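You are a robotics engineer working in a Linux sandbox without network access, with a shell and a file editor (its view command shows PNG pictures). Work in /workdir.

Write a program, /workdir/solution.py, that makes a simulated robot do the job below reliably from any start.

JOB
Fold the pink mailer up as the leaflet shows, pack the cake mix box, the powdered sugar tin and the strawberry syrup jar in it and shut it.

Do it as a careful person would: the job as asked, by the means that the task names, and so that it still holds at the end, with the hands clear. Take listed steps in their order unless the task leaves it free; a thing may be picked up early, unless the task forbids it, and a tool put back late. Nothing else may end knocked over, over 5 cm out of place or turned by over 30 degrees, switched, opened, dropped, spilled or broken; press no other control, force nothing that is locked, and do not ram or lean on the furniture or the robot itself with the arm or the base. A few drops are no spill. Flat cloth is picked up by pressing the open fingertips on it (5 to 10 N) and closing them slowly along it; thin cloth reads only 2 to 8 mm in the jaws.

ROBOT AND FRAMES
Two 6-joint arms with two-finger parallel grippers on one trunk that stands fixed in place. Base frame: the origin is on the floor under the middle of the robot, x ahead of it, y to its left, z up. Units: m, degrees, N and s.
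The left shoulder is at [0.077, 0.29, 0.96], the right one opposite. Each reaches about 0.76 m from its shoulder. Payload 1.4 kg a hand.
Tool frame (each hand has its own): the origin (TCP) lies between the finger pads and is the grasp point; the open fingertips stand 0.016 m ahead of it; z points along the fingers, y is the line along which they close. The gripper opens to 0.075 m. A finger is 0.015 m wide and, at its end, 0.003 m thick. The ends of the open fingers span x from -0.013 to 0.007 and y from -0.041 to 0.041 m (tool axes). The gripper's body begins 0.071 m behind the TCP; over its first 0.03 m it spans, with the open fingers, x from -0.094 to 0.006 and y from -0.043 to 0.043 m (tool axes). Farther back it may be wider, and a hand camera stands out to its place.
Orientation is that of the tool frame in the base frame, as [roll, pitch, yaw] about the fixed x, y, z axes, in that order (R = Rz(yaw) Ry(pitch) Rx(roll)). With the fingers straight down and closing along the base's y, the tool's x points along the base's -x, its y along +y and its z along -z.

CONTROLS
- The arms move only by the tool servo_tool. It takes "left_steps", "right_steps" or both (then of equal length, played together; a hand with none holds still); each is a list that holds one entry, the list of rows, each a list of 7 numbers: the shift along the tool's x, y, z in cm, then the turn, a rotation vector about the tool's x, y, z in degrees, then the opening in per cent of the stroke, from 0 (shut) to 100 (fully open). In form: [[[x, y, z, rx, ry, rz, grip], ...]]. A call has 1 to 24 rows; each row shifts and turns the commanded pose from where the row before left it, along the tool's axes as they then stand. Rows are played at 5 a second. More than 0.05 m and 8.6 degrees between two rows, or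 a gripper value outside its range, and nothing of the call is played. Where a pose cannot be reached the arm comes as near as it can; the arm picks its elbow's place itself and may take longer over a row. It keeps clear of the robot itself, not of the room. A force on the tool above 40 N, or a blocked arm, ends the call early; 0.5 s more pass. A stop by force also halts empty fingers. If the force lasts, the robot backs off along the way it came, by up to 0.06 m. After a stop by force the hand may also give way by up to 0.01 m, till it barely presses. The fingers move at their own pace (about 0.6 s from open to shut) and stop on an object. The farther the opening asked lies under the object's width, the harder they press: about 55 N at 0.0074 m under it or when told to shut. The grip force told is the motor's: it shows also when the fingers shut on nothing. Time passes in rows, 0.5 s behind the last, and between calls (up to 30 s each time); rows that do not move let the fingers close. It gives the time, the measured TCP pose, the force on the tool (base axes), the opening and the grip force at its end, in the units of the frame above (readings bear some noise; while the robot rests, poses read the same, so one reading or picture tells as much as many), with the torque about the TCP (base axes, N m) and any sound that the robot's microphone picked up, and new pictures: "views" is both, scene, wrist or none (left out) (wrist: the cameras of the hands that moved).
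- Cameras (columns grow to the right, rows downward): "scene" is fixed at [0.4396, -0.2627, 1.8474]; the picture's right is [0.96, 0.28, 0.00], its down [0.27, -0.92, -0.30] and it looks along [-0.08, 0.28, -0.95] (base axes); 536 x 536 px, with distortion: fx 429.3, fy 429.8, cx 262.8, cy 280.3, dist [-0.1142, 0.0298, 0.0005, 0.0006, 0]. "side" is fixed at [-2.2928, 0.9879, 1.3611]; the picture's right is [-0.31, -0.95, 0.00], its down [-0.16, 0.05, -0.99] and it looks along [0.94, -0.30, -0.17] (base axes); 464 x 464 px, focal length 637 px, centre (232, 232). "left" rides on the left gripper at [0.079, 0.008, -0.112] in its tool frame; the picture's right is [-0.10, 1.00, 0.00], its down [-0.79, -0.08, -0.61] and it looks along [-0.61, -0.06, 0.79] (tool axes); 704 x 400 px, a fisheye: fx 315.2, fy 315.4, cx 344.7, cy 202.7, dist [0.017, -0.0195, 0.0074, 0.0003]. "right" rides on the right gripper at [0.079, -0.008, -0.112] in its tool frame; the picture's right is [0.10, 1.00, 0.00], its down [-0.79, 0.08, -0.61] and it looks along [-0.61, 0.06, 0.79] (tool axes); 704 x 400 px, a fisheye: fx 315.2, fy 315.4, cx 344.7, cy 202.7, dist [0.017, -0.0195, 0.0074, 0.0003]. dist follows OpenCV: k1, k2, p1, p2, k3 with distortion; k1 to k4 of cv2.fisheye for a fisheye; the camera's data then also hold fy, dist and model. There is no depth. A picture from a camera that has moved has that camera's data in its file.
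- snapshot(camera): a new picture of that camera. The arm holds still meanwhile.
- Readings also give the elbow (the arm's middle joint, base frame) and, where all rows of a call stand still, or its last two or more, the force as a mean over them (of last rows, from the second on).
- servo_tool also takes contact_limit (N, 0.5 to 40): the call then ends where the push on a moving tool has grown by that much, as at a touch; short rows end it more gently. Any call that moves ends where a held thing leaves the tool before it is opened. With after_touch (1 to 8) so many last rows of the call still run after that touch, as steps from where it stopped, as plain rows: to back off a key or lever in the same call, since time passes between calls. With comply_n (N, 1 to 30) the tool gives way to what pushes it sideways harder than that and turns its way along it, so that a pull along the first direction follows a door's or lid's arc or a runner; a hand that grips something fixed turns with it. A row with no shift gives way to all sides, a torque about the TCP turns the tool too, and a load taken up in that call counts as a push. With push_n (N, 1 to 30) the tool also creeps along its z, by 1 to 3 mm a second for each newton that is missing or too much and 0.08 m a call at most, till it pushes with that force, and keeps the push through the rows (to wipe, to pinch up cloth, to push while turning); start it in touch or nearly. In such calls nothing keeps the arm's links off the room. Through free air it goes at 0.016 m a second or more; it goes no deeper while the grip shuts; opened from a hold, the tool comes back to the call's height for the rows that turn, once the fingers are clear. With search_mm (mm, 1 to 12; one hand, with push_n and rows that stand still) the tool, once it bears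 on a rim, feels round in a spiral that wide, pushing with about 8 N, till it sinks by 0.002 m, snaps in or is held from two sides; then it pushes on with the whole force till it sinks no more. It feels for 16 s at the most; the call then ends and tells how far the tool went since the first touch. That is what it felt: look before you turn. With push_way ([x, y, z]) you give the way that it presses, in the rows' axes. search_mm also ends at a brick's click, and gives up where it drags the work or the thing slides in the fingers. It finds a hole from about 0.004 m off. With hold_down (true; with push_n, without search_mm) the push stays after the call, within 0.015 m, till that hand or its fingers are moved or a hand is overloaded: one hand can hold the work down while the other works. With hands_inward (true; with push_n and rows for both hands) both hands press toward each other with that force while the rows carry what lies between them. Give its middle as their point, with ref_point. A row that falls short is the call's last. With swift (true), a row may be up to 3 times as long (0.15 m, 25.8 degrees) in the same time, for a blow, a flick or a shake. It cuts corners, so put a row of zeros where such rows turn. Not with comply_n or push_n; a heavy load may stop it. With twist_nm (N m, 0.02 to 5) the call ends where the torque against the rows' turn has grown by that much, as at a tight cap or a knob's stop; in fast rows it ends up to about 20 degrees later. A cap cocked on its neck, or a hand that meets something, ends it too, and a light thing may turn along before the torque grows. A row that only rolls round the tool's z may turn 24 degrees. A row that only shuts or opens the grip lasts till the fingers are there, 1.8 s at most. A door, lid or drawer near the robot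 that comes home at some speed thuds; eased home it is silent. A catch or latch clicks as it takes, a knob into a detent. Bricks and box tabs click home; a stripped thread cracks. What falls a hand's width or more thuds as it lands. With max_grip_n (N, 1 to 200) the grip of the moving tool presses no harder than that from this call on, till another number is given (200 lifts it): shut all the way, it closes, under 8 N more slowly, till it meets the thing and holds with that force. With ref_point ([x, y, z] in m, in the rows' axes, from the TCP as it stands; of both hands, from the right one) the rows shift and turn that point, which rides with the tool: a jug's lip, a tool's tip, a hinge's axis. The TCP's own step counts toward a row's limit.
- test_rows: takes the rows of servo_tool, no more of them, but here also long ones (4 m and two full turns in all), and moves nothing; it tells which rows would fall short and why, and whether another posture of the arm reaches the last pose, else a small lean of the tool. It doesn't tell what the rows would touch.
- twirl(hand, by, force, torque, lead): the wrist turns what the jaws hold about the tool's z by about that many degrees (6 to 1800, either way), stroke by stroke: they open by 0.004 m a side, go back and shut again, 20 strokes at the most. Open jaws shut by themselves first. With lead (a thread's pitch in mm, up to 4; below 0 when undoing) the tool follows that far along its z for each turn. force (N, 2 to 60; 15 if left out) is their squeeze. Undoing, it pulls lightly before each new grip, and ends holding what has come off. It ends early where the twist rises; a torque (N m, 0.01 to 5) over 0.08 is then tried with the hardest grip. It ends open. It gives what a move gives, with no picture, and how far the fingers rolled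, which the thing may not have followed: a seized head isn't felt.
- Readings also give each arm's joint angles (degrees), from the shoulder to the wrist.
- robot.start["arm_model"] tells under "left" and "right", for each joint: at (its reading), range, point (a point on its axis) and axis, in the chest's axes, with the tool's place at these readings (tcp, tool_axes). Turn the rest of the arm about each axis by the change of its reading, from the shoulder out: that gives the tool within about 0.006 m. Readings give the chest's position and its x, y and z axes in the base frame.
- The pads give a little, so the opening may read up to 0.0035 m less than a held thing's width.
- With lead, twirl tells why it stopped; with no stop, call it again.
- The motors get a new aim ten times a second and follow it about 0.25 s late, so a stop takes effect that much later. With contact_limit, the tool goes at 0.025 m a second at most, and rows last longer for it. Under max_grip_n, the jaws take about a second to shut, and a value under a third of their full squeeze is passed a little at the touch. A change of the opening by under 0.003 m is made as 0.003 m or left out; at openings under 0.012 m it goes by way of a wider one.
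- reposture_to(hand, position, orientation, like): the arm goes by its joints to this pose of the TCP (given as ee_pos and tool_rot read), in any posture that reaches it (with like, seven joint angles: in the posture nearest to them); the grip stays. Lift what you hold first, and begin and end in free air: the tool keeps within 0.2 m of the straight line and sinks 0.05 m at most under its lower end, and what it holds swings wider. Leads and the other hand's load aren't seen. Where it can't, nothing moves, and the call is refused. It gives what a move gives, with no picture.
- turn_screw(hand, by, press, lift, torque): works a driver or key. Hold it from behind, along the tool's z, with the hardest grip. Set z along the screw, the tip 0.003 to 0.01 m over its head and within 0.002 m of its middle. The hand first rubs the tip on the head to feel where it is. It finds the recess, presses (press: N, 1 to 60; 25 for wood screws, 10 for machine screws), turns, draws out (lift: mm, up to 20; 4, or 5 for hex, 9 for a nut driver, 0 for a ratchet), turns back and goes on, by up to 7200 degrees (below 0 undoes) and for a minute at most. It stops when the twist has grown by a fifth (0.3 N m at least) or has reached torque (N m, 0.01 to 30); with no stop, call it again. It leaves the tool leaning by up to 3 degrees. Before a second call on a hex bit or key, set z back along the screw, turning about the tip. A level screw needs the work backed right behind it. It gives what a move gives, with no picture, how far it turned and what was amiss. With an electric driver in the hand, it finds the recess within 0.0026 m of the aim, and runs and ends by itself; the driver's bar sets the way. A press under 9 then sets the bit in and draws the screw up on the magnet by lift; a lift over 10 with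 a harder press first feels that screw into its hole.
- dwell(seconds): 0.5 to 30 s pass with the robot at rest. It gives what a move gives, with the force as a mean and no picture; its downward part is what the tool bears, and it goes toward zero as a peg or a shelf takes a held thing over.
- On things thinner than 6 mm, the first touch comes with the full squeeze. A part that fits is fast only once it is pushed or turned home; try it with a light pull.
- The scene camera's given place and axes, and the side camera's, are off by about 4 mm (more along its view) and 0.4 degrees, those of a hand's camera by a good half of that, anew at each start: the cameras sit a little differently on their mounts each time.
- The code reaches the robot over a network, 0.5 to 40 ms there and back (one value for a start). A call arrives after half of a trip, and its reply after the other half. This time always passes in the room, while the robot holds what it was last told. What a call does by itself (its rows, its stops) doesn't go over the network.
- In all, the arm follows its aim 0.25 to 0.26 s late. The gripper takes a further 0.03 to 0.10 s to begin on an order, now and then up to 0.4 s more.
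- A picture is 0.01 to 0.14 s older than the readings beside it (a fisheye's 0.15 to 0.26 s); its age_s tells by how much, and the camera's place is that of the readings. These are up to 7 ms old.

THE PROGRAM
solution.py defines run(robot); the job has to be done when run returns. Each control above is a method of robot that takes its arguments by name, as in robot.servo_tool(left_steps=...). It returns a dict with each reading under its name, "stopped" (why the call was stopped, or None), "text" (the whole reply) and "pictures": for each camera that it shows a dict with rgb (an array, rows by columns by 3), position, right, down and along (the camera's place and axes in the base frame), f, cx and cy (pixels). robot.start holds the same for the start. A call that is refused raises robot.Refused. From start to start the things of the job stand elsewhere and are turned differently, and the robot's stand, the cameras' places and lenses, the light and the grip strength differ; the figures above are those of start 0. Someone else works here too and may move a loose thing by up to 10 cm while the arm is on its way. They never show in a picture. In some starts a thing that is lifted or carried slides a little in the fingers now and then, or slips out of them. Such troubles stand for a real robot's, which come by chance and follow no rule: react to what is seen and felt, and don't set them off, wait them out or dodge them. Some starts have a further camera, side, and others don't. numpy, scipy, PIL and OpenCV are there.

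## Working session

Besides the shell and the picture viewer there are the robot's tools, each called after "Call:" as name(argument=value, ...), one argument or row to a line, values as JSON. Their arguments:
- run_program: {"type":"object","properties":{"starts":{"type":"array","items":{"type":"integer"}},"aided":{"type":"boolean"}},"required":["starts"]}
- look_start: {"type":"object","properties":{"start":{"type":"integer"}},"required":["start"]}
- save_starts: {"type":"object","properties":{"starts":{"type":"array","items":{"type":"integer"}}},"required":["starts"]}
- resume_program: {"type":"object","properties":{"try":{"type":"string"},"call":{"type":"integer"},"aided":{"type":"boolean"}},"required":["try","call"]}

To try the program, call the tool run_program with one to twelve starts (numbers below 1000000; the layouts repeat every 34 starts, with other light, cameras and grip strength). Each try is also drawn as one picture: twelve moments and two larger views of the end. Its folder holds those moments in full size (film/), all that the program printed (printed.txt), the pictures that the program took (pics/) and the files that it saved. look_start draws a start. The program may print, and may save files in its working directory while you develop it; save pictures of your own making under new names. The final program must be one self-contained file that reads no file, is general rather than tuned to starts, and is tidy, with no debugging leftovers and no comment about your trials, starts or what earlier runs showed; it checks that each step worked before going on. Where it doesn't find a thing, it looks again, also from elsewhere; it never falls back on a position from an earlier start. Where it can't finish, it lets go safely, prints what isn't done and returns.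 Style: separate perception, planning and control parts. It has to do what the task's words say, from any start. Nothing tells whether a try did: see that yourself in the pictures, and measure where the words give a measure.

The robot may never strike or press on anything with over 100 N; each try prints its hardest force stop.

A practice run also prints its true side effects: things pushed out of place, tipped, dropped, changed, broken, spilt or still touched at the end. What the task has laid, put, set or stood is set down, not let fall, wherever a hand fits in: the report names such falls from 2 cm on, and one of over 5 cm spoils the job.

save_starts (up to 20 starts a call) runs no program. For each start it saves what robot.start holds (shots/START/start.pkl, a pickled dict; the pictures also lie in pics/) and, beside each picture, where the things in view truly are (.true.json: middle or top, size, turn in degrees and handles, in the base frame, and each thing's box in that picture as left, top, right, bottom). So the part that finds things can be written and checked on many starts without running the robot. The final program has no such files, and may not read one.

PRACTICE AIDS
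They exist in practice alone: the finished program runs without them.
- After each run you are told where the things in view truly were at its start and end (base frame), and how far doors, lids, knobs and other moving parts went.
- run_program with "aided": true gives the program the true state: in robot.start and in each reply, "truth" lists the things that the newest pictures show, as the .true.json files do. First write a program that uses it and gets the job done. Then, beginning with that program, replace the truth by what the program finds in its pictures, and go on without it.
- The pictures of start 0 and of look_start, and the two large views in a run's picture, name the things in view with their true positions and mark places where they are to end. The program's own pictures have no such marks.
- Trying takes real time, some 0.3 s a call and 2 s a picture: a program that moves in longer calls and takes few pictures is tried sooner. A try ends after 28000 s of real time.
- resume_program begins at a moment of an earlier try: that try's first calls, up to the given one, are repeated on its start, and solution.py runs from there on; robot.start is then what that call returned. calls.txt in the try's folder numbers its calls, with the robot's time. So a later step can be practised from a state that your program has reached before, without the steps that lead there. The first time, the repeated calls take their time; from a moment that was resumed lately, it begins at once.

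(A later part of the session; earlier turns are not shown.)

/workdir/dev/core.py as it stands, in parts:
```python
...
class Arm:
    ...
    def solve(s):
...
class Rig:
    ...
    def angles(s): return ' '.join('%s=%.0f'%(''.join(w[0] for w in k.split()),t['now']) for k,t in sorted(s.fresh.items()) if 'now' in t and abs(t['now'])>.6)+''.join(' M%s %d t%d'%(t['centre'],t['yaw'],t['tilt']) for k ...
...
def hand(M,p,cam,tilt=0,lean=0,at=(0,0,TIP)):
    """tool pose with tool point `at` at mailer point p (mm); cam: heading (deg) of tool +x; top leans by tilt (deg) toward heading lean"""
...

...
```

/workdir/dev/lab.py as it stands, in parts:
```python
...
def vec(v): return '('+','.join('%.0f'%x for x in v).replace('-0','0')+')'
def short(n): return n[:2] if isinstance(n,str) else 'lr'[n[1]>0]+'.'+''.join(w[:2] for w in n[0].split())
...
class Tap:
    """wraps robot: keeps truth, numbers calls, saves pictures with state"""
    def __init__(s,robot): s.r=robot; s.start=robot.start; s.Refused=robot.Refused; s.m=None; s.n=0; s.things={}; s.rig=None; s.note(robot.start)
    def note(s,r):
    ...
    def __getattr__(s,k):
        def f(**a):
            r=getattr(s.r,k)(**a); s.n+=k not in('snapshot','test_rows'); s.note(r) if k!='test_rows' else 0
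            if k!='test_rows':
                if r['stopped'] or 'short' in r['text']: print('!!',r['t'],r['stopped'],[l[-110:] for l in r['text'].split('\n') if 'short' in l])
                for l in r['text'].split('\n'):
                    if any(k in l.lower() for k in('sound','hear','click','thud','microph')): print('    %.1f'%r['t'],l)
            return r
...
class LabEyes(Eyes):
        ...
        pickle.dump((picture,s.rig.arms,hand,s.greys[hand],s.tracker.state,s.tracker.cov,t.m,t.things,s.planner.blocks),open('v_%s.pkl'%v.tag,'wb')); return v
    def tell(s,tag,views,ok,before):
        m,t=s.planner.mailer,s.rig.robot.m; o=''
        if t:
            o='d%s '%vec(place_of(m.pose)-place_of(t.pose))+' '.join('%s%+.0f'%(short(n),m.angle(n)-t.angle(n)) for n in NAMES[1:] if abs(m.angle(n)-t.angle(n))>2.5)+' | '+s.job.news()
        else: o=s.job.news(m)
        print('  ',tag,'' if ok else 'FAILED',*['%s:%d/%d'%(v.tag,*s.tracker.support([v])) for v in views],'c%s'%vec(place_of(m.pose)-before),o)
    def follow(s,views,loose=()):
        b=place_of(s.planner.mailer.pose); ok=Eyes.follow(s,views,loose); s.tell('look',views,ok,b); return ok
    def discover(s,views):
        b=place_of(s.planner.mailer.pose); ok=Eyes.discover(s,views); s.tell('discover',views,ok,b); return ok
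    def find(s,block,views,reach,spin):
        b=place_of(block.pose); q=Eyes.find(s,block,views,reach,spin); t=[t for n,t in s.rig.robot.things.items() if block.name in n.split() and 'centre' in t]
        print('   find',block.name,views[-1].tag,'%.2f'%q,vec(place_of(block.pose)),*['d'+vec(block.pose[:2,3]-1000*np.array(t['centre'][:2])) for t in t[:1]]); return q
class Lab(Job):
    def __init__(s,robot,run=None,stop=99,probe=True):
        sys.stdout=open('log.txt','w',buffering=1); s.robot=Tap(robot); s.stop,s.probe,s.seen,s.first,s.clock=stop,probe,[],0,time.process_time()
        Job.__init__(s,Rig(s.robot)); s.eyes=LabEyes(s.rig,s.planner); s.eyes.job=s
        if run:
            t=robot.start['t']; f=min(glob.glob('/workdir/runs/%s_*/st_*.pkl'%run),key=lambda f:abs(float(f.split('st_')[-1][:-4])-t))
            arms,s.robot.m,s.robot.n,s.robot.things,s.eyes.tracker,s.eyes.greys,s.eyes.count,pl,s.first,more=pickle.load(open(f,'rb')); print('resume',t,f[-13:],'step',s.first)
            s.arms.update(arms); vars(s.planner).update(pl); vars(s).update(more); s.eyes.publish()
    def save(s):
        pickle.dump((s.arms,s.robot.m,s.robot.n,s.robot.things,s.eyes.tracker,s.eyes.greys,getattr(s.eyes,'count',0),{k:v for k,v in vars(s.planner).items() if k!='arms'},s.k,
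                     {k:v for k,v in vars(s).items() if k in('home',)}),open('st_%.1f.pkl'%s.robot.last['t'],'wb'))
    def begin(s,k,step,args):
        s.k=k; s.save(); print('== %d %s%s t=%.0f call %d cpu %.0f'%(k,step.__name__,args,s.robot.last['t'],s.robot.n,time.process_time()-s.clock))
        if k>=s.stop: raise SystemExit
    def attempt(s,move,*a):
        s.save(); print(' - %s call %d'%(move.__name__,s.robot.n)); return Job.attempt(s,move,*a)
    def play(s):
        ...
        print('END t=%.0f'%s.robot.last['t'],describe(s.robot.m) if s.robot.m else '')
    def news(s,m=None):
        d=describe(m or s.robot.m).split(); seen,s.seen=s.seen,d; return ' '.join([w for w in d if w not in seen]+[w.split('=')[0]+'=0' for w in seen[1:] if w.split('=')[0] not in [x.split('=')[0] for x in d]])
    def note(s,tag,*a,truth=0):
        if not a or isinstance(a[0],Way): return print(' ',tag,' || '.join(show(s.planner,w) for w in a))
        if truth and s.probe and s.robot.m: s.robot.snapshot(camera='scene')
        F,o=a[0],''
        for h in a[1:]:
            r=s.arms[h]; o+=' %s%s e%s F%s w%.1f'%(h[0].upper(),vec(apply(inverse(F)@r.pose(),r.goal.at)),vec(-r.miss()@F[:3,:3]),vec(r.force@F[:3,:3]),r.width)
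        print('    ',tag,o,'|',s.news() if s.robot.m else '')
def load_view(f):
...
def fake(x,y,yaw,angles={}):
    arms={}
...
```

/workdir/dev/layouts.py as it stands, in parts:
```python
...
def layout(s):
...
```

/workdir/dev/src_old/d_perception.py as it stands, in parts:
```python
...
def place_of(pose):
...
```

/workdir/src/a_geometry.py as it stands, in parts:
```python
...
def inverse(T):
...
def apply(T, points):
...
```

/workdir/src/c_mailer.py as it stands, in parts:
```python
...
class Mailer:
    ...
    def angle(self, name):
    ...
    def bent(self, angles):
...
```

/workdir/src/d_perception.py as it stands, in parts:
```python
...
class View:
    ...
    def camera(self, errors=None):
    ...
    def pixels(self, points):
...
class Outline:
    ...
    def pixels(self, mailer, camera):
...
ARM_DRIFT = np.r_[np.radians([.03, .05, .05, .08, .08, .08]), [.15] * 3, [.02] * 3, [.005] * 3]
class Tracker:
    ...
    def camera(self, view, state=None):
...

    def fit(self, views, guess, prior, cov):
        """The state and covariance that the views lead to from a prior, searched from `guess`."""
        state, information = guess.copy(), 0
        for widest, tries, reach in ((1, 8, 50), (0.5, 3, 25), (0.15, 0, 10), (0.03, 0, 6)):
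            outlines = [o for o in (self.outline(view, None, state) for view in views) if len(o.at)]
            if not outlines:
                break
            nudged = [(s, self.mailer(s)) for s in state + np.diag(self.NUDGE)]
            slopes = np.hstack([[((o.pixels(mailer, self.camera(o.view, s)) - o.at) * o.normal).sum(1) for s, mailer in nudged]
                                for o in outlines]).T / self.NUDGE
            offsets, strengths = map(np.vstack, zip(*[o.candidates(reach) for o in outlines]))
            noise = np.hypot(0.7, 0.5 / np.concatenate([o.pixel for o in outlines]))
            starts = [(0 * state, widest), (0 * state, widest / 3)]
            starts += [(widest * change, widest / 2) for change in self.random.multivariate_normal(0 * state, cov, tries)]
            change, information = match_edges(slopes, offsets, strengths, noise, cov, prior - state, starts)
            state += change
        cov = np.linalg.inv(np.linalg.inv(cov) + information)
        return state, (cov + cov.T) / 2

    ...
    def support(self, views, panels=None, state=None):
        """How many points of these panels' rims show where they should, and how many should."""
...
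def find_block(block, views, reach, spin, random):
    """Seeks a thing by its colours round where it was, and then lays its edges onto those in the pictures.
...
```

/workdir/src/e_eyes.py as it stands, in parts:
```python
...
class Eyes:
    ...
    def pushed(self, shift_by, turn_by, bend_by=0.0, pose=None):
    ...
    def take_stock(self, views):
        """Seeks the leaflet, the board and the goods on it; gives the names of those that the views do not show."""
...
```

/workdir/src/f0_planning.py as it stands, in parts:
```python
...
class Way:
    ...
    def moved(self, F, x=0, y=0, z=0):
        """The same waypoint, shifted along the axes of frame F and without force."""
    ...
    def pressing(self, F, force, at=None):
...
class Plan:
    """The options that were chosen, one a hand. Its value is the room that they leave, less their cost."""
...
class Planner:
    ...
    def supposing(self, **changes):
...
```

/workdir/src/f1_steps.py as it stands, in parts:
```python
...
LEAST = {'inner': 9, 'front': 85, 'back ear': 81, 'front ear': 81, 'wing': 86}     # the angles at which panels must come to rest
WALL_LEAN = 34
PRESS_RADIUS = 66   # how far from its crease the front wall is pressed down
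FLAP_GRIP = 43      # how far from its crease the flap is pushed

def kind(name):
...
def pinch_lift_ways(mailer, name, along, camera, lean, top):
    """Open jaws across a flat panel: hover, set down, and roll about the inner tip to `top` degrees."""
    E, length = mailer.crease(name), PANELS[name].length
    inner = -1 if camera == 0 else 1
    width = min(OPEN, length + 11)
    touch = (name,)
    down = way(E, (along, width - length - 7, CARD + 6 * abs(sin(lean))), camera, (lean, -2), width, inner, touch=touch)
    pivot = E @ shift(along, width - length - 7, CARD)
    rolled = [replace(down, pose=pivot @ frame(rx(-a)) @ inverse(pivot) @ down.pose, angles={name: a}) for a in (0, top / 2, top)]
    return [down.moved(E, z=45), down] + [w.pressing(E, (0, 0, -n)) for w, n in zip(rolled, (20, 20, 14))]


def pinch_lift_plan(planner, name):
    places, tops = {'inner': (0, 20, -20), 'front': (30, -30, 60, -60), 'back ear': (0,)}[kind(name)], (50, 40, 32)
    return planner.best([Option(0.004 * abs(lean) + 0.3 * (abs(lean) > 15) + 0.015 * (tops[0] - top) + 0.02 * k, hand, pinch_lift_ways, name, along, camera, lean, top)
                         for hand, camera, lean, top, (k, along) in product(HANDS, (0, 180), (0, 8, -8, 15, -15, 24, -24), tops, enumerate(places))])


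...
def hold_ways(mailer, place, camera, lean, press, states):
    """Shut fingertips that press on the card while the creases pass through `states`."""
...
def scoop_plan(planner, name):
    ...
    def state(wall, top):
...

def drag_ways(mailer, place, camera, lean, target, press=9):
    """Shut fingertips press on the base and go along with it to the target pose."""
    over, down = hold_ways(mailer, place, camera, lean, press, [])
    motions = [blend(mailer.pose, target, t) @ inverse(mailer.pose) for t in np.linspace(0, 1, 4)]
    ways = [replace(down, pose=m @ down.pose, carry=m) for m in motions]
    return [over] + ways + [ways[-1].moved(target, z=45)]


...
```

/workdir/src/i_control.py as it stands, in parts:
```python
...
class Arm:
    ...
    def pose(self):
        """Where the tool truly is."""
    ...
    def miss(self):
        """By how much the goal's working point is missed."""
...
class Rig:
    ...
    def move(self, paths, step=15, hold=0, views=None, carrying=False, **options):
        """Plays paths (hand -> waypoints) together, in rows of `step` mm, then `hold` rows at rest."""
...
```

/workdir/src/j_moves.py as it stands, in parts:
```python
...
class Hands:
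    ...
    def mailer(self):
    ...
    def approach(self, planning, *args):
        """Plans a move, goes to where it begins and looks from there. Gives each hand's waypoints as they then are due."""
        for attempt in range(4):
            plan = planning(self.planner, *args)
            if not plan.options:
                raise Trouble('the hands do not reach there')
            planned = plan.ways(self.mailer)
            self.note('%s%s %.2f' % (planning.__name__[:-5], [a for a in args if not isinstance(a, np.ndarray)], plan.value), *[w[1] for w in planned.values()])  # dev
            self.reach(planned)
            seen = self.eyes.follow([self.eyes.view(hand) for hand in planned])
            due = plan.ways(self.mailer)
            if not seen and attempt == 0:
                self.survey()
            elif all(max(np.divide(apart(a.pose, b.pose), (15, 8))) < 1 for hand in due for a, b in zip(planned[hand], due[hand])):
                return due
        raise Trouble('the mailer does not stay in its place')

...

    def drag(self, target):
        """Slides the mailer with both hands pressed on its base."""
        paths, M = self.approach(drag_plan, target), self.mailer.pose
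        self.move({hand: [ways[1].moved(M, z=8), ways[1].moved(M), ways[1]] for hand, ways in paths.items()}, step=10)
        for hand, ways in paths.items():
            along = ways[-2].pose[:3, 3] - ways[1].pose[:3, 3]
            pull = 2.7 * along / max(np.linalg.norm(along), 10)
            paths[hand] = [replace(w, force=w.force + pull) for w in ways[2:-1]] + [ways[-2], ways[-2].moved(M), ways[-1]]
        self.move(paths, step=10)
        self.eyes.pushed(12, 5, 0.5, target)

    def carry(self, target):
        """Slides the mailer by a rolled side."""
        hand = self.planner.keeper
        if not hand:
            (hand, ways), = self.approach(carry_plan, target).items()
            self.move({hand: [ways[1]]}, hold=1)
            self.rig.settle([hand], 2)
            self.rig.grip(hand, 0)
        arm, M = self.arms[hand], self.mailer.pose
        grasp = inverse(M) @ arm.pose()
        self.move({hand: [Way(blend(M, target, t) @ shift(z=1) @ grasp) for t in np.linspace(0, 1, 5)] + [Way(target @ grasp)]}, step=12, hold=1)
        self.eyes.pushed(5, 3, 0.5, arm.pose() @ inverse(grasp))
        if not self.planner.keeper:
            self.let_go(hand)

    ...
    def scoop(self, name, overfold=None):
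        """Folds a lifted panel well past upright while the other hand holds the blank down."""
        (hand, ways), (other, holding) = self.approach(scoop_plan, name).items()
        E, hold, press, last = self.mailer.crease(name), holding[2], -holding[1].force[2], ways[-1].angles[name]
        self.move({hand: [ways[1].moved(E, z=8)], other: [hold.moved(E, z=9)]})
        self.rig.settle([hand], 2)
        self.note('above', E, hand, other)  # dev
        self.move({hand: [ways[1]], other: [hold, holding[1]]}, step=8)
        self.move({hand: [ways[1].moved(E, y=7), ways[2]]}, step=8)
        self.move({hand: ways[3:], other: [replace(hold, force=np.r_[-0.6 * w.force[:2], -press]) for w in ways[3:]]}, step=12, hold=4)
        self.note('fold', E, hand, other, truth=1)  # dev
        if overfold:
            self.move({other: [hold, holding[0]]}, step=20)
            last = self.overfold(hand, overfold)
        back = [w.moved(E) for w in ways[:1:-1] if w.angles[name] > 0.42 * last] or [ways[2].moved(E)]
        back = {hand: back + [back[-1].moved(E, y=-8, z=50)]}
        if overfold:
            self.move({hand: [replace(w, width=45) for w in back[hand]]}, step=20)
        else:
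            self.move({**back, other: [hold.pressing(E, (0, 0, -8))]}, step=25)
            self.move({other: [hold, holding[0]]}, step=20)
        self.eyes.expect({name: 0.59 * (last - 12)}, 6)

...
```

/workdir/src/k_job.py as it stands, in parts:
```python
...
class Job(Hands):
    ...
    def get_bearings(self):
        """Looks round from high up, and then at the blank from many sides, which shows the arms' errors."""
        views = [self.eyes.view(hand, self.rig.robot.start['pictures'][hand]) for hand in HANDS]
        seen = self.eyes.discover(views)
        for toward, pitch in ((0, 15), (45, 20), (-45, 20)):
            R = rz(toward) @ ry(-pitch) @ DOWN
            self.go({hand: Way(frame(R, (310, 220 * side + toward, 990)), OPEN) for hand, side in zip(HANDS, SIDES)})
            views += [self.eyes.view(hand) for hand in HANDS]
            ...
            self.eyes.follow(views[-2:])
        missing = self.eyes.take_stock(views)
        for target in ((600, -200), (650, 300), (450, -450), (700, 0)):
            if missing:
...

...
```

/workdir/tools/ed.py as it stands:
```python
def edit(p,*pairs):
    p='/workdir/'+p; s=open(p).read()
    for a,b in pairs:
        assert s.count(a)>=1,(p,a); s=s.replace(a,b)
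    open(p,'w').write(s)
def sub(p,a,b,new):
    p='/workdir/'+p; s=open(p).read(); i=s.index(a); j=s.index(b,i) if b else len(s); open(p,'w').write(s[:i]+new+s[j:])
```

```bash
cd /workdir; tools/log | cut -c1-230 | tail -n +12
```

```text
   look  011l:156/174 012r:126/126 c(0,0,0) d(-8,-2,-1)  | 
   look  013l:132/132 014r:157/158 c(0,-1,0) d(-8,-3,-1)  | 
   look  015l:81/81 016r:124/124 c(1,0,0) d(-7,-3,0)  | M(349,125,-62.8)
   look  017l:160/178 018r:154/171 c(0,-1,0) d(-7,-4,-1)  | M(349,125,-62.7)
   find leaflet 018r 0.87 (672,455,-47)
   find board 018r 0.97 (589,-192,-38)
   find cake 018r 0.85 (530,-145,147) d(-11,-7)
   find tin 018r 0.63 (588,-210,-38) d(-16,-6)
   find jar 018r 0.61 (663,-236,-38) d(-25,-5)
== 1 fold[('inner', 1)] t=33 call 8 cpu 12
 - pinch_lift call 8
  pinch_lift[('inner', 1)] 0.90 (191,-20,5) cam-90 lean(2,-15)
   look  019r:103/103 c(0,0,0) d(-8,-4,-1)  | 
     above  R(-19,-1,15) e(1,2,1) F(-2,0,0) w75.2 | 
     shut  R(-26,-13,-1) e(-6,3,-6) F(0,0,18) w68.8 | M(349,125,-62.8)
     top 50  R(-24,7,-2) e(-4,5,-2) F(-2,0,12) w68.4 | r.ri=2 r.in=47
   look  020l:150/150 021r:194/194 c(1,7,0) d(-6,-4,0)  | M(349,132,-62.8) r.in=15 r.ri=0
== 2 fold[('inner', -1)] t=66 call 21 cpu 13
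 - pinch_lift call 21
  pinch_lift[('inner', -1)] 0.93 (-191,20,4) cam-90 lean(-2,8)
   look  022l:87/104 c(0,0,0) d(-6,-4,0)  | M(349,132,-62.9)
     above  L(-19,-3,12) e(1,0,-1) F(-1,0,-1) w75.2 | M(349,132,-62.8)
     shut  L(-25,-15,-1) e(-5,0,-4) F(0,-1,18) w72.0 | M(348,133,-62.8)
     top 50  L(-24,3,-4) e(-4,1,-2) F(0,-1,12) w70.0 | M(349,133,-62.8) l.ri=4 l.in=46
!! 88.0 stopped in row 8 (left hand): the held thing left the tool; the commanded pose is now the measured one []
   look  023l:154/154 024r:185/185 c(10,-17,0) d(-7,-5,-1)  | M(359,116,-62.1) l.in=15 l.ri=0
== 3 fold['front'] t=94 call 35 cpu 15
 - pinch_lift call 35
  pinch_lift['front'] 1.00 (30,-71,3) cam180 lean(0,-2)
   look  025l:72/72 c(1,-1,0) d(-6,-5,-1)  | 
     above  L(30,-5,11) e(0,0,-1) F(0,0,1) w74.4 | 
     shut  L(30,-17,-1) e(0,1,-4) F(-1,-2,21) w66.4 | M(357,114,-61.9)
     top 50  L(29,-1,-2) e(-1,3,1) F(0,-2,13) w64.0 | fr=49
   look  026l:155/155 027r:200/201 c(3,1,0) d(-6,-6,-1)  | M(362,117,-61.8) fr=18
 - scoop call 46
  scoop['front'] 0.88 (55,-149,15) cam4 lean(30,-15) || (0,22,4) cam-102 lean(-6,21)
   look  028r:94/98 029l:102/102 c(-1,2,0) d(-7,-4,0) l.in-3 | 
     above  R(57,-85,22) e(2,-3,-1) F(-1,2,0) w43.2 L(1,89,13) e(1,1,0) F(0,0,1) w0.0 | 
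     fold  R(58,42,40) e(3,-2,2) F(-2,-6,6) w23.2 L(2,90,-1) e(2,2,-5) F(0,3,23) w0.0 | M(362,117,-61.7) fr=138 l.frea=-6 r.frea=-6
     crush 12 148  R(61,50,32) e(6,2,-1) F(0,-2,13) w23.2 L(-77,54,37) e(-2,-1,-2) F(0,-1,14) w0.0 | M(367,118,-61.1) fr=145 l.frea=-17 r.frea=-17
     crush 18 152  R(61,49,26) e(6,0,-5) F(-1,1,15) w23.2 L(-76,56,33) e(-1,0,-2) F(0,-1,15) w0.0 | fr=150 l.frea=-28 r.frea=-28
     crush 22 156  R(61,49,22) e(6,0,-7) F(0,1,19) w23.2 L(-77,59,28) e(-2,0,-4) F(-2,-3,18) w0.0 | fr=154 l.frea=-43 r.frea=-43
     crush 24 162  R(61,51,16) e(6,1,-13) F(0,1,19) w23.6 L(-77,62,21) e(-2,2,-10) F(1,-2,15) w0.0 | fr=162 l.frea=-68 r.frea=-68
   look  030l:167/169 031r:271/272 c(8,3,1) d(-9,-4,0) l.in-3 | M(372,119,-60.3) fr=90 l.frea=-37 r.frea=-36
== 4 fold[('back ear', 1)] t=170 call 66 cpu 27
END t=170 M(372,119,-60.3) fr=90 l.frea=-37 r.frea=-36 l.in=15 r.in=15
```

```bash
cd /workdir; PYTHONPATH=tools python3 - <<'E'
from ed import *
edit('dev/lab.py',("s.n+=k not in('snapshot','test_rows'); ","s.n+=1; s.m_n=s.n if k=='servo_tool' else s.m_n; "),("s.m=None; s.n=0;","s.m=None; s.n=s.m_n=0;"),
("s.robot.m,s.robot.n,s.robot.things,s.eyes.tracker,s.eyes.greys,getattr","s.robot.m,s.robot.m_n,s.robot.things,s.eyes.tracker,s.eyes.greys,getattr"),
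("s.robot.last['t'],s.robot.n,time","s.robot.last['t'],s.robot.m_n,time"),("(move.__name__,s.robot.n)","(move.__name__,s.robot.m_n)"),
("            s.arms.update(arms);","            s.robot.n=s.robot.m_n=call or s.robot.n; s.arms.update(arms);"),("run=None,stop=99,","run=None,call=0,stop=99,"))
E
tail -4 runs/070*/calls.txt; tools/exp "'070',98,stop=11"
```

```text
97 167.2 s servo_tool
98 170.3 s servo_tool
99 170.4 s snapshot
100 170.4 s snapshot
```

Call:
resume_program(
  try="070_start16",
  call=98,
  aided=true,
)

```text
start 16: the program ran to its end; ended at 543 s after 211 calls; force stops 0; side effects: none; picture: runs/071_start16/film.png
truly, at the start (base frame, m): pink mailer middle [0.349, 0.125, 0.741], turned -63.0 degrees; cake mix box middle [0.541, -0.138, 0.766], turned 56.0 degrees; pink mailer inside top [0.353, 0.127, 0.743], turned -63.0 degrees; powdered sugar tin middle [0.604, -0.204, 0.766], turned 41.0 degrees; strawberry syrup jar middle [0.688, -0.231, 0.773], turned 53.0 degrees; pink mailer front wall middle [0.258, 0.078, 0.741], turned to 0.0 degrees (shut 90.0, open 0.0); pink mailer left outer wall middle [0.283, 0.254, 0.741], turned to 0.0 degrees (shut 90.0, open 0.0); pink mailer left front ear middle [0.197, 0.199, 0.741], turned to -0.0 degrees (shut 90.0, open 0.0); pink mailer back wall middle [0.441, 0.172, 0.741], turned to -0.0 degrees (shut 90.0, open 0.0); pink mailer right front ear middle [0.321, -0.042, 0.741], turned to -0.0 degrees (shut 90.0, open 0.0); pink mailer right outer wall middle [0.416, -0.004, 0.741], turned to 0.0 degrees (shut 90.0, open 0.0); pink mailer left wall top middle [0.265, 0.289, 0.741], turned to 0.0 degrees (shut 90.0, open 0.0); pink mailer left back ear middle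 [0.378, 0.292, 0.741], turned to 0.0 degrees (shut 90.0, open 0.0); pink mailer right wall top middle [0.434, -0.039, 0.741], turned to 0.0 degrees (shut 90.0, open 0.0); pink mailer right back ear middle [0.502, 0.052, 0.741], turned to 0.0 degrees (shut 90.0, open 0.0); pink mailer left inner wall middle [0.247, 0.324, 0.741], turned to 0.0 degrees (shut 90.0, open 0.0)
truly, at the end (base frame, m): pink mailer middle [0.366, 0.116, 0.741], turned -79.0 degrees; cake mix box middle [0.553, -0.151, 0.766], turned 40.0 degrees; pink mailer inside top [0.37, 0.117, 0.743], turned -79.0 degrees; powdered sugar tin middle [0.604, -0.204, 0.766], turned 41.0 degrees; strawberry syrup jar middle [0.688, -0.231, 0.773], turned 53.0 degrees; pink mailer left inner wall middle [0.323, 0.335, 0.751], turned to 15.5 degrees (shut 90.0, open 0.0); pink mailer left front ear middle [0.258, 0.227, 0.777], turned to -36.5 degrees (shut 90.0, open 0.0); pink mailer left wall top middle [0.33, 0.298, 0.742], turned to -1.0 degrees (shut 90.0, open 0.0); pink mailer left outer wall middle [0.338, 0.259, 0.742], turned to 0.1 degrees (shut 90.0, open 0.0); pink mailer left back ear middle [0.44, 0.269, 0.742], turned to 0.0 degrees (shut 90.0, open 0.0); pink mailer front wall middle [0.301, 0.103, 0.778], turned to 89.9 degrees (shut 90.0, open 0.0); pink mailer left lid wing middle [0.543, 0.278, 0.742], turned to 0.0 degrees (shut 90.0, open 0.0); pink mailer back wall middle [0.467, 0.136, 0.741], turned to -0.0 degrees (shut 90.0, open 0.0); pink mailer right inner wall middle [0.409, -0.102, 0.754], turned to 19.0 degrees (shut 90.0, open 0.0)
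truly, parts that move: pink mailer front wall turns from 90 (shut) to 0 (open) degrees: 0 at the start, 0 to 161.5 on the way, 89.9 at the end; pink mailer left outer wall turns from 90 (shut) to 0 (open) degrees: 0 at the start, 0 to 0.2 on the way, 0.1 at the end; pink mailer left front ear turns from 90 (shut) to 0 (open) degrees: -0 at the start, -68.2 to -0 on the way, -36.5 at the end; pink mailer back wall turns from 90 (shut) to 0 (open) degrees: -0 at the start, -0 to -0 on the way, -0 at the end; pink mailer right front ear turns from 90 (shut) to 0 (open) degrees: -0 at the start, -68.2 to -0 on the way, -36.4 at the end; pink mailer right outer wall turns from 90 (shut) to 0 (open) degrees: 0 at the start, 0 to 3.6 on the way, -0 at the end; pink mailer left wall top turns from 90 (shut) to 0 (open) degrees: 0 at the start, -3.2 to 3.5 on the way, -1 at the end; pink mailer left back ear turns from 90 (shut) to 0 (open) degrees: 0 at the start, 0 to 0 on the way, 0 at the end
```

```bash
cd /workdir; tools/log | cut -c1-210
```

```text
resume 170.3 /st_170.3.pkl step 4
== 4 fold[('back ear', 1)] t=170 call 98 cpu 0
 - pinch_lift call 98
  pinch_lift[('back ear', 1)] 0.60 (101,100,4) cam-90 lean(2,-22)
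   look  032l:122/125 c(0,0,0) d(-9,-3,0) l.in-3 | M(372,119,-60.2) fr=90 l.frea=-37 r.frea=-36 l.in=15 r.in=15
     above  L(2,4,17) e(2,0,3) F(2,-3,-1) w74.8 | 
     shut  L(0,-5,0) e(-1,3,-5) F(-1,2,14) w66.4 | M(374,117,-60.6) r.in=16
     top 50  L(-14,29,-26) e(-14,21,-27) F(-1,-1,5) w0.0 | M(369,118,-61.0)
   look  033l:176/177 034r:276/281 c(9,-12,-2) d(-7,-4,0) l.in-4 | M(380,108,-61.7) l.frea=-36 r.in=17
 - pinch_lift call 112
  pinch_lift[('back ear', 1)] 0.60 (101,100,4) cam-90 lean(2,-22)
   look  035l:120/122 c(-3,2,0) d(-10,-2,0) l.in-4 | 
     above  L(2,-1,20) e(2,-5,6) F(1,-4,-1) w74.8 | M(381,107,-61.4) r.in=18
     shut  L(1,-10,5) e(1,-2,0) F(0,-1,18) w65.6 | M(382,105,-61.4)
     top 50  L(-5,24,-21) e(-5,17,-19) F(1,0,7) w0.0 | M(382,104,-61.7) r.baea=2
   look  036l:195/196 037r:274/276 c(13,-10,-2) d(-9,0,0) l.in-4 | M(391,97,-63.7) r.ou=2 r.in=19 r.baea=0
 - pinch_lift call 128
  pinch_lift[('back ear', 1)] 0.24 (101,100,3) cam90 lean(2,-13)
   look  038l:143/143 c(2,-1,0) d(-7,-2,0) r.ri+3 l.in-4 | 
     above  L(-1,5,13) e(-1,1,0) F(2,-4,-1) w73.6 | 
     shut  L(-3,-7,0) e(-3,1,-4) F(-3,2,18) w66.4 | M(393,94,-63.6) r.ou=3
     top 16  L(-4,18,-3) e(-4,10,-5) F(-1,2,16) w40.4 | M(393,94,-64.2) r.baea=3
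   look  039l:194/194 040r:273/273 c(3,-4,-1) d(-9,-2,0) r.ri+3 l.in-4 | M(396,92,-64.5) r.ou=4 r.baea=0
  stand back ear (380,120,-90) 
 - drag call 145
  drag[] 0.91 (70,0,3) cam-65 lean(0,0) || (-70,0,4) cam-96 lean(-19,-12)
   look  041r:135/140 042l:155/163 c(2,5,1) d(-7,3,1) r.ri+3 | 
   look  043l:208/208 044r:273/273 c(2,-5,18) d(-8,4,0) r.ri+3 | M(390,111,-72.8) r.ou=0
  stand back ear (380,120,-90) 
 - drag call 153
  drag[] 0.91 (70,0,3) cam-105 lean(0,0) || (-70,0,4) cam-85 lean(-16,-15)
   look  045r:142/153 046l:170/174 c(-1,-1,0) d(-9,3,0) r.ri+3 | 
   look  047l:211/211 048r:263/263 c(2,-3,16) d(-9,4,0) r.ri+3 | M(392,113,-74.2)
  stand back ear (380,120,-90) 
 - drag call 161
  drag[] 0.91 (70,0,3) cam-149 lean(0,0) || (-70,0,3) cam-86 lean(0,0)
   look  049r:104/106 050l:148/149 c(1,1,0) d(-9,4,1) r.ri+3 | 
   look  051l:212/213 052r:262/262 c(4,0,15) d(-8,4,1) r.ri+3 | M(392,116,-75.8)
  stand back ear (380,120,-90) 
 - drag call 170
  drag[] 1.00 (70,0,3) cam-102 lean(0,0) || (-70,0,3) cam-39 lean(0,0)
   look  053r:144/146 054l:89/92 c(-1,2,0) d(-9,5,1) r.ri+3 | 
   look  055l:213/213 056r:262/262 c(4,2,14) d(-8,6,1) r.ri+3 | M(392,116,-76.5)
  stand back ear (380,120,-90) 
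 - drag call 178
  drag[] 1.00 (70,0,3) cam-102 lean(0,0) || (-70,0,3) cam-38 lean(0,0)
   look  057r:142/144 058l:89/91 c(-2,1,0) d(-10,7,1) r.ri+3 l.in-3 | 
   look  059l:212/213 060r:263/263 c(3,3,14) d(-9,7,1) r.ri+3 | M(392,116,-76.7)
  stand back ear (380,120,-90) 
 - drag call 186
  drag[] 1.00 (70,0,3) cam-101 lean(0,0) || (-70,0,3) cam-38 lean(0,0)
   look  061r:143/146 062l:87/89 c(0,1,0) d(-10,8,1) r.ri+3 l.in-3 | 
   look  063l:212/213 064r:259/259 c(4,3,14) d(-8,7,1) r.ri+3 l.in-3 | M(392,116,-76.9)
  stand back ear (380,120,-90) 
 - drag call 194
  drag[] 1.00 (70,0,3) cam-101 lean(0,0) || (-70,0,3) cam-38 lean(0,0)
   look  065r:143/145 066l:87/91 c(-1,1,0) d(-10,8,1) r.ri+3 r.in-3 l.in-3 | 
   look  067l:215/215 068r:259/259 c(3,4,14) d(-9,8,1) r.ri+4 r.in-3 l.in-3 | 
 - pinch_lift call 202
  pinch_lift[('back ear', 1)] 0.60 (101,100,5) cam-90 lean(2,-23)
   look  069l:124/126 c(1,-1,0) d(-8,7,1) r.ri+3 r.in-3 l.in-3 | 
     above  L(1,1,17) e(1,-3,3) F(3,-3,-1) w75.2 | 
     shut  L(-1,-10,1) e(-2,-2,-4) F(-2,1,17) w61.6 | M(394,111,-76.9)
     top 50  L(-1,6,-3) e(-1,1,0) F(-1,3,12) w56.8 | M(393,112,-77.4) r.baea=52
   look  070l:210/210 071r:259/260 c(0,-3,0) d(-7,6,1) r.ri+3 r.in-3 l.in-3 | M(392,113,-76.2) r.baea=21
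  stand back ear (345,120,-80) 
 - drag call 218
  drag[] 1.00 (70,0,3) cam-102 lean(0,0) || (-70,0,3) cam-39 lean(0,0)
   look  072r:147/151 073l:88/92 c(-2,1,0) d(-9,7,1) r.ri+3 r.in-3 l.in-3 | 
   look  074l:222/222 075r:267/268 c(19,0,2) d(-8,6,1) r.ri+4 r.in-3 | M(372,113,-78.8)
  stand back ear (345,120,-80) 
 - drag call 226
  drag[] 1.00 (70,0,3) cam-98 lean(0,0) || (-70,0,3) cam-38 lean(0,0)
   look  076r:139/140 077l:87/89 c(-1,1,0) d(-9,7,1) r.ri+3 r.in-3 l.in-3 | M(372,114,-78.7)
   look  078l:217/217 079r:266/267 c(12,0,1) d(-9,6,1) r.ri+3 r.in-3 l.in-3 | M(366,114,-79.4) l.in=16
  stand back ear (345,120,-80) 
 - drag call 234
  drag[] 1.00 (70,0,3) cam-97 lean(0,0) || (-70,0,3) cam-38 lean(0,0)
   look  080r:142/143 081l:76/77 c(-1,0,0) d(-10,7,1) r.ri+3 r.in-3 l.in-3 | 
   look  082l:216/216 083r:266/267 c(10,1,1) d(-9,6,1) r.ri+3 r.in-3 l.in-3 | M(364,114,-79.6)
  stand back ear (345,120,-80) 
 - drag call 242
  drag[] 1.00 (70,0,3) cam-96 lean(0,0) || (-70,0,3) cam-38 lean(0,0)
   look  084r:143/145 085l:78/80 c(0,1,0) d(-10,7,1) r.ri+3 r.in-3 l.in-3 | 
   look  086l:212/213 087r:267/268 c(10,1,1) d(-9,6,1) r.ri+3 r.in-3 l.in-3 | M(364,114,-79.9)
  stand back ear (345,120,-80) 
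 - drag call 250
  drag[] 1.00 (70,0,3) cam-96 lean(0,0) || (-70,0,3) cam-37 lean(0,0)
   look  088r:143/146 089l:76/78 c(-1,0,0) d(-10,7,1) r.in-3 l.in-3 | 
   look  090l:217/218 091r:268/269 c(10,1,1) d(-9,7,1) r.ri+3 r.in-3 l.in-3 | 
  stand back ear (345,120,-80) 
 - drag call 258
  drag[] 1.00 (70,0,3) cam-96 lean(0,0) || (-70,0,3) cam-37 lean(0,0)
   look  092r:144/145 093l:77/78 c(-1,0,0) d(-10,7,1) r.in-3 l.in-3 | 
   look  094l:213/214 095r:265/266 c(9,2,1) d(-9,7,1) r.ri+3 r.in-3 l.in-3 | M(363,115,-79.9)
  stand back ear (345,120,-80) 
 - drag call 266
  drag[] 1.00 (70,0,3) cam-96 lean(0,0) || (-70,0,3) cam-37 lean(0,0)
   look  096r:142/144 097l:74/74 c(0,0,0) d(-9,7,1) r.in-3 l.in-3 | 
   look  098l:215/215 099r:264/265 c(8,2,1) d(-9,7,1) r.ri+3 r.in-3 l.in-3 | M(362,115,-80.1)
 - scoop call 274
  scoop[('back ear', 1)] 0.14 (176,100,13) cam-94 lean(15,-30) || (-30,80,4) cam-38 lean(-15,-16)
   look  100r:134/135 101l:115/115 c(-1,1,0) d(-9,8,1) l.in-4 | M(362,115,-80.2)
     above  R(-4,-71,19) e(-4,0,-2) F(0,0,-1) w43.2 L(-20,134,14) e(0,-1,1) F(1,0,1) w0.0 | 
     fold  R(-4,45,10) e(-4,0,-6) F(-2,-2,1) w24.4 L(-25,136,0) e(-5,1,-5) F(0,0,13) w0.0 | r.baea=172
   look  102l:214/214 103r:269/272 c(-1,0,0) d(-11,8,1) l.in-4 | M(362,115,-80.1) r.baea=77
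 - scoop call 290
  scoop[('back ear', 1)] 0.15 (132,100,48) cam-94 lean(12,-29) || (-30,80,4) cam-38 lean(-15,-16)
   look  104r:118/122 105l:108/108 c(0,0,0) d(-11,8,1) l.in-5 | 
     above  R(3,-24,58) e(3,2,1) F(-1,-1,2) w28.8 L(-20,134,14) e(0,-1,0) F(0,-1,1) w0.0 | M(366,116,-78.8) r.baea=86
     fold  R(-5,41,17) e(-5,-3,1) F(-4,-3,6) w24.8 L(-25,137,0) e(-5,2,-5) F(0,0,12) w0.0 | r.baea=157
   look  106l:220/220 107r:273/275 c(3,2,1) d(-12,9,1) r.ri+3 l.in-4 | r.baea=78
Stopped: the back ear does not stay folded. Not done: folding a back ear in, folding a front ear in, raising the back wall, rolling a side in, packing the goods, folding a wing, shutting the lid
END t=543 M(366,116,-78.8) fr=90 l.frea=-36 r.frea=-36 r.baea=78 l.in=16 r.in=19
```

```bash
cd /workdir; cat > /tmp/a.py <<'E'
import sys; sys.path[:0]=['/workdir/dev','/workdir/tools']
from lab import *
for a in (-110,-100,-90,-80,-70,-60):
  print('yaw',a)
  for x in (290,310,330,350,370):
    o=''
    for y in range(0,271,45):
        p=fake(x,y,a,{'front':88,('front ear',1):-30,('front ear',-1):-30}); p.floor=0; n=('back ear',1)
        P=pinch_lift_plan(p,n); S=scoop_plan(p.supposing(mailer=p.mailer.bent({n:20})),n) if P.options else Plan(0)
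        o+=' %s%02d/%.1f/%.1f'%(P.options[0].hand[0],abs(P.options[0].args[3]),P.value,S.value) if P.options else ' -----------'
    print(x,o)
E
cat > /tmp/b.py <<'E'
import sys; sys.path[:0]=['/workdir/dev','/workdir/tools']
from layouts import *
m,G=layout(16); _,tr,_=load_view('runs/070_start16/v_019r.pkl'); D=m.pose@inverse(tr.mailer().pose); print(np.degrees(tr.state[tr.ERRORS['right']][:6]),tr.state[tr.ERRORS['right']][6:])
for f in sorted(glob.glob('runs/070_start16/v_0[01]*.pkl'))[:18]:
    v,_,_=load_view(f); v.arm.errors=tr.state[tr.ERRORS[v.arm.hand]]; o=''
    for g in G.values():
        b,q=find_block(g.at(inverse(D)@g.pose),[v],30,10,tr.random)
        if q>.45: o+=' %s %.2f %s far%.0f px%s'%(g.name,q,vec((D@b.pose)[:2,3]-g.pose[:2,3]),np.linalg.norm(v.camera()[:3,3]-g.pose[:3,3]),vec(v.pixels(g.pose[:3,3])))
    if o: print(f[-8:-4],vec(v.camera()[:3,3]),o)
E
export OMP_NUM_THREADS=1; python3 /tmp/b.py > /tmp/b.txt 2>&1 & python3 /tmp/a.py; wait; cat /tmp/b.txt
```

```text
yaw -110
290  r00/0.8/0.9 l08/1.0/0.9 l00/1.0/0.9 l00/1.0/0.9 l00/1.0/0.9 l00/1.0/0.9 l00/1.0/0.1
310  r08/0.8/0.9 l15/0.9/0.9 l00/1.0/0.9 l00/1.0/0.9 l00/1.0/0.9 l00/1.0/0.9 l00/1.0/0.0
330  r08/0.8/0.9 l15/0.9/0.9 l08/1.0/0.9 l00/1.0/0.9 l00/1.0/0.9 l00/1.0/0.0 l00/1.0/0.0
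350  r15/0.8/0.9 l15/0.9/0.9 l08/1.0/0.9 l00/1.0/0.9 l00/1.0/0.9 l00/1.0/0.0 l00/1.0/0.0
370  r15/0.8/0.9 r15/0.7/0.9 l15/0.9/0.9 l08/1.0/0.9 l00/1.0/0.9 l00/1.0/0.0 l00/1.0/0.0
yaw -100
290  r15/0.9/0.9 l08/1.0/0.9 l00/1.0/0.9 l00/1.0/0.9 l00/1.0/0.9 l00/1.0/0.7 l00/1.0/0.0
310  r08/0.8/0.9 l15/0.9/0.9 l08/1.0/0.9 l00/1.0/0.9 l00/1.0/0.9 l00/1.0/0.4 l00/1.0/0.0
330  r08/0.8/0.9 l15/0.9/0.9 l08/1.0/0.9 l00/1.0/0.9 l00/1.0/0.2 l00/1.0/0.0 l00/1.0/0.0
350  r15/0.8/0.9 r08/0.7/0.9 l15/0.9/0.9 l08/1.0/0.9 l00/1.0/0.2 l00/1.0/0.0 l00/1.0/0.0
370  r15/0.8/0.9 r15/0.7/0.9 l15/0.9/0.9 l08/1.0/0.5 l00/1.0/0.2 l00/1.0/0.0 l00/1.0/0.0
yaw -90
290  r15/0.9/0.9 l15/0.9/0.9 l00/1.0/0.9 l00/1.0/0.9 l00/1.0/0.8 l00/1.0/0.2 l00/1.0/0.0
310  r15/0.9/0.9 l15/0.9/0.9 l08/1.0/0.9 l00/1.0/0.9 l00/1.0/0.2 l00/1.0/0.0 l00/1.0/0.0
330  r15/0.9/0.9 r15/0.8/0.9 l08/1.0/0.9 l00/1.0/0.9 l00/1.0/0.2 l00/1.0/0.0 l00/1.0/0.0
350  r08/0.8/0.9 r15/0.8/0.9 l15/0.9/0.9 l08/1.0/0.2 l00/1.0/0.2 l00/1.0/0.0 l00/1.0/0.0
370  r15/0.8/0.9 r15/0.7/0.9 l15/0.7/0.9 l08/1.0/0.2 l08/1.0/0.0 l00/1.0/0.0 l00/1.0/0.0
yaw -80
290  r15/0.9/0.9 l15/0.9/0.9 l00/1.0/0.9 l00/1.0/0.9 l00/1.0/0.2 l00/1.0/0.0 l00/1.0/0.0
310  r15/0.9/0.9 l15/0.9/0.9 l08/1.0/0.9 l00/1.0/0.9 l00/1.0/0.2 l00/1.0/0.0 l00/1.0/0.0
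330  r15/0.9/0.9 r15/0.8/0.9 l08/1.0/0.9 l00/1.0/0.2 l00/1.0/0.2 l00/1.0/0.0 l00/1.0/0.0
350  r15/0.9/0.9 r15/0.8/0.9 l15/0.9/0.9 l08/1.0/0.2 l00/1.0/0.2 l00/1.0/0.0 l00/1.0/0.0
370  r15/0.8/0.9 r15/0.7/0.9 l24/0.6/0.7 l15/0.9/0.2 l08/1.0/0.0 l00/1.0/0.0 l00/1.0/0.0
yaw -70
290  r08/1.0/0.9 l08/1.0/0.9 l00/1.0/0.9 l00/1.0/0.9 l00/1.0/0.2 l00/1.0/0.0 l00/1.0/0.0
310  r08/1.0/0.9 l15/0.9/0.9 l08/1.0/0.9 l00/1.0/0.2 l00/1.0/0.2 l00/1.0/0.0 l00/1.0/0.0
330  r15/0.9/0.9 r15/0.8/0.9 l08/1.0/0.9 l00/1.0/0.2 l00/1.0/0.2 l00/1.0/0.0 l00/1.0/0.0
350  r15/0.9/0.9 r15/0.8/0.9 l15/0.9/0.9 l08/1.0/0.2 l00/1.0/0.0 l00/1.0/0.0 l00/1.0/0.0
370  r15/0.9/0.9 r15/0.7/0.9 l24/0.6/0.2 l15/0.9/0.2 l08/1.0/0.0 l00/1.0/0.0 l00/1.0/0.0
yaw -60
290  r08/1.0/0.9 l00/1.0/0.9 l00/1.0/0.9 l00/1.0/0.2 l00/1.0/0.2 l00/1.0/0.0 l00/1.0/0.0
310  r08/1.0/0.9 l00/1.0/0.9 l00/1.0/0.9 l00/1.0/0.2 l00/1.0/0.2 l00/1.0/0.0 l00/1.0/0.0
330  r08/1.0/0.9 l08/1.0/0.9 l08/1.0/0.9 l00/1.0/0.2 l00/1.0/0.0 l00/1.0/0.0 l00/1.0/0.0
350  r15/0.9/0.9 l15/0.8/0.9 l15/0.9/0.2 l08/1.0/0.2 l00/1.0/0.0 l00/1.0/0.0 l00/1.0/0.0
370  r15/0.9/0.9 r24/0.6/0.9 l15/0.8/0.2 l15/0.9/0.2 l08/1.0/0.0 l00/1.0/0.0 l00/1.0/0.0
[-0.  -0.   0.9  2.7 -1.7  3. ] [ 4.   2.8 -2.8  1.   1.3  3.4 -0.2 -0.1 -0.1]
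003l (203,231,1077)  cake 0.86 (3,-1) far597 px(153,187) tin 0.60 (6,-3) far675 px(145,210)
004r (199,-225,1081)  cake 0.67 (-8,0) far483 px(389,174) tin 0.61 (-8,2) far522 px(342,196) jar 0.64 (-15,4) far590 px(324,223)
006r (236,-254,1071)  cake 0.84 (-5,-1) far456 px(236,118) tin 0.65 (-5,1) far489 px(179,115) jar 0.66 (-10,2) far554 px(145,133)
007l (236,259,1068)  cake 0.83 (2,-1) far592 px(329,202) tin 0.56 (3,-3) far670 px(334,225) jar 0.49 (-5,6) far738 px(355,239)
008r (228,-195,1069)  cake 0.81 (-7,-2) far450 px(544,86) tin 0.62 (-9,-1) far492 px(513,132) jar 0.64 (-15,1) far560 px(512,168)
010r (195,-124,962)  cake 0.88 (-1,2) far404 px(80,72)
012r (262,-120,968)  cake 0.57 (15,26) far353 px(106,-6)
013l (162,223,940)  cake 0.79 (5,-1) far557 px(133,182)
014r (198,-72,938)  tin 0.56 (-8,1) far466 px(100,268)
016r (190,-49,986)  cake 0.90 (1,2) far431 px(133,80) tin 0.63 (2,1) far500 px(95,66)
```

```bash
cd /workdir; PYTHONPATH=tools python3 - <<'E'
from ed import *
edit('src/f1_steps.py',("width = min(OPEN, length + 11)","width = min(OPEN, length + 5)"),("0.3 * (abs(lean) > 15)","0.65 * (abs(lean) > 15)"),
("def drag_ways(mailer, place, camera, lean, target, press=9):","def drag_ways(mailer, place, camera, lean, target):"),("hold_ways(mailer, place, camera, lean, press, [])","hold_ways(mailer, place, camera, lean, DRAG_PRESS, [])"),
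("WALL_LEAN = 34\n","WALL_LEAN = 34\nDRAG_PRESS = 7      # N\n"))
sub('src/j_moves.py',"    def drag(self","    def carry(self",'''    def drag(self, target):
        """Slides the mailer with both hands pressed on its base. The arms are soft, so they pull the harder the more they lag."""
        paths, M = self.approach(drag_plan, target), self.mailer.pose
        self.move({hand: [ways[1].moved(M, z=8), ways[1].moved(M), ways[1]] for hand, ways in paths.items()}, step=10)
        landed, pulls = {hand: self.arms[hand].miss() for hand in paths}, {}
        for hand, ways in paths.items():
            along = apply(ways[-2].pose, tip()) - apply(ways[1].pose, tip())
            pulls[hand] = 0.55 * DRAG_PRESS * along / max(np.linalg.norm(along), 10)
        for attempt in range(5):
            self.move({hand: [replace(w, force=w.force + pulls[hand]) for w in ways[-2 if attempt else 2:-1]] for hand, ways in paths.items()}, step=12, hold=1)
            lags = {hand: (self.arms[hand].miss() - landed[hand]) * (1, 1, 0) for hand in paths}
            self.note('lag ' + ' '.join('%s%s' % (vec(lags[h]), vec(pulls[h])) for h in paths))  # dev
            if max(map(np.linalg.norm, lags.values())) < 3.5:
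                break
            for hand, lag in lags.items():
                pull = pulls[hand] + 0.12 * lag
                pulls[hand] = pull * min(1, DRAG_PRESS / (np.linalg.norm(pull) + 1e-6))
        ends = {hand: ways[-2].moved(np.eye(4), *-lags[hand]) for hand, ways in paths.items()}
        self.move({hand: [w.pressing(M, (0, 0, -DRAG_PRESS)), w, w.moved(M, z=45)] for hand, w in ends.items()}, step=15)
        self.eyes.pushed(10, 4, 0.5, target)

''')
edit('src/j_moves.py',("""        back = [w.moved(E) for w in ways[:1:-1] if w.angles[name] > 0.42 * last] or [ways[2].moved(E)]
        back = {hand: back + [back[-1].moved(E, y=-8, z=50)]}
        if overfold:
            self.move({hand: [replace(w, width=45) for w in back[hand]]}, step=20)
        else:
""","""        back = [replace(w.moved(E), width=48) for w in ways[:1:-1] if w.angles[name] > 86]
        back = {hand: back + [back[-1].moved(E, y=-6, z=55)]}
        if overfold:
            self.move(back, step=20)
        else:
"""))
edit('src/d_perception.py',("    def fit(self, views",'''    def anchor(self):
        """Ties the room's frame to the left arm's foot, so that it cannot drift from under what was found in it."""
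        k = np.array([0, 6, 7])
        ties = self.ERRORS['left'].start + k
        self.cov -= self.cov[:, ties] @ np.linalg.solve(self.cov[np.ix_(ties, ties)] + np.diag(ARM_DRIFT[k] ** 2), self.cov[ties])

    def fit(self, views'''))
edit('src/k_job.py',("        missing = self.eyes.take_stock(views)\n        for target","        self.eyes.tracker.anchor()\n        missing = self.eyes.take_stock(views)\n        for target"))
sub('dev/lab.py',"    def tell(s,tag","    def follow(",'''    def tell(s,tag,views,ok,before):
        m,t=s.planner.mailer,s.rig.robot.m; o=[]; c=place_of(m.pose)-before
        sup=[(v.tag,*s.tracker.support([v])) for v in views]; o+=['%s:%d/%d'%x for x in sup if not ok or x[1]<.8*x[2] or x[2]<40]
        if np.abs(c*(1,1,2)).max()>7: o.append('c'+vec(c))
        if t:
            d=place_of(m.pose)-place_of(t.pose)
            if np.abs((d-getattr(s,'d',99))*(1,1,2)).max()>4: s.d=d; o.append('d'+vec(d))
            e={n:m.angle(n)-t.angle(n) for n in NAMES[1:]}
            for k in SIDES: e['inner',k]+=e.pop(('rim',k))
            o+=['%s%+.0f'%(short(n),x) for n,x in e.items() if abs(x)>2.5+2*(kind(n)=='inner')]
        news=s.job.news(None if t else m)
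        if o or news or not ok: print('  ',views[0].tag[:3],'' if ok else 'FAILED',*o,'|',news)
''')
sub('dev/lab.py',"    def news(s","    def note(s,tag,*a,truth",'''    def news(s,m=None):
        m=m or s.robot.m; o=[]; seen=s.seen=s.seen or {'p':0}
        if np.abs((place_of(m.pose)-seen['p'])*(1,1,2)).max()>3.5: seen['p']=place_of(m.pose); o.append('M'+vec(seen['p']))
        for n in NAMES[1:]:
            if abs(m.angle(n)-seen.get(n,0))>1.6: seen[n]=m.angle(n); o.append('%s=%.0f'%(short(n),seen[n]))
        return ' '.join(o)
''')
edit('dev/lab.py',("o+=' %s%s e%s F%s w%.1f'%(h[0].upper(),vec(apply(inverse(F)@r.pose(),r.goal.at)),vec(-r.miss()@F[:3,:3]),vec(r.force@F[:3,:3]),r.width)","o+=' %s e%s F%s w%.0f'%(h[0].upper(),vec(-r.miss()@F[:3,:3]),vec(r.force@F[:3,:3]),r.width)"),
("s.save(); print(' - %s call %d'%(move.__name__,s.robot.m_n));","s.save(); print(' -%d'%s.robot.m_n,end='');"),
("print('!!',r['t'],r['stopped'],[l[-110:] for l in r['text'].split('\\n') if 'short' in l])","print('!!',r['t'],(r['stopped'] or '').split(';')[0][11:],*[l[-75:] for l in r['text'].split('\\n') if 'short' in l])"))
edit('src/j_moves.py',("""[a for a in args if not isinstance(a, np.ndarray)], plan.value)""","""''.join(h[0].upper() for h in planned), plan.value)"""))
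E
tools/exp "stop=11"
```

```text
(no output)
```

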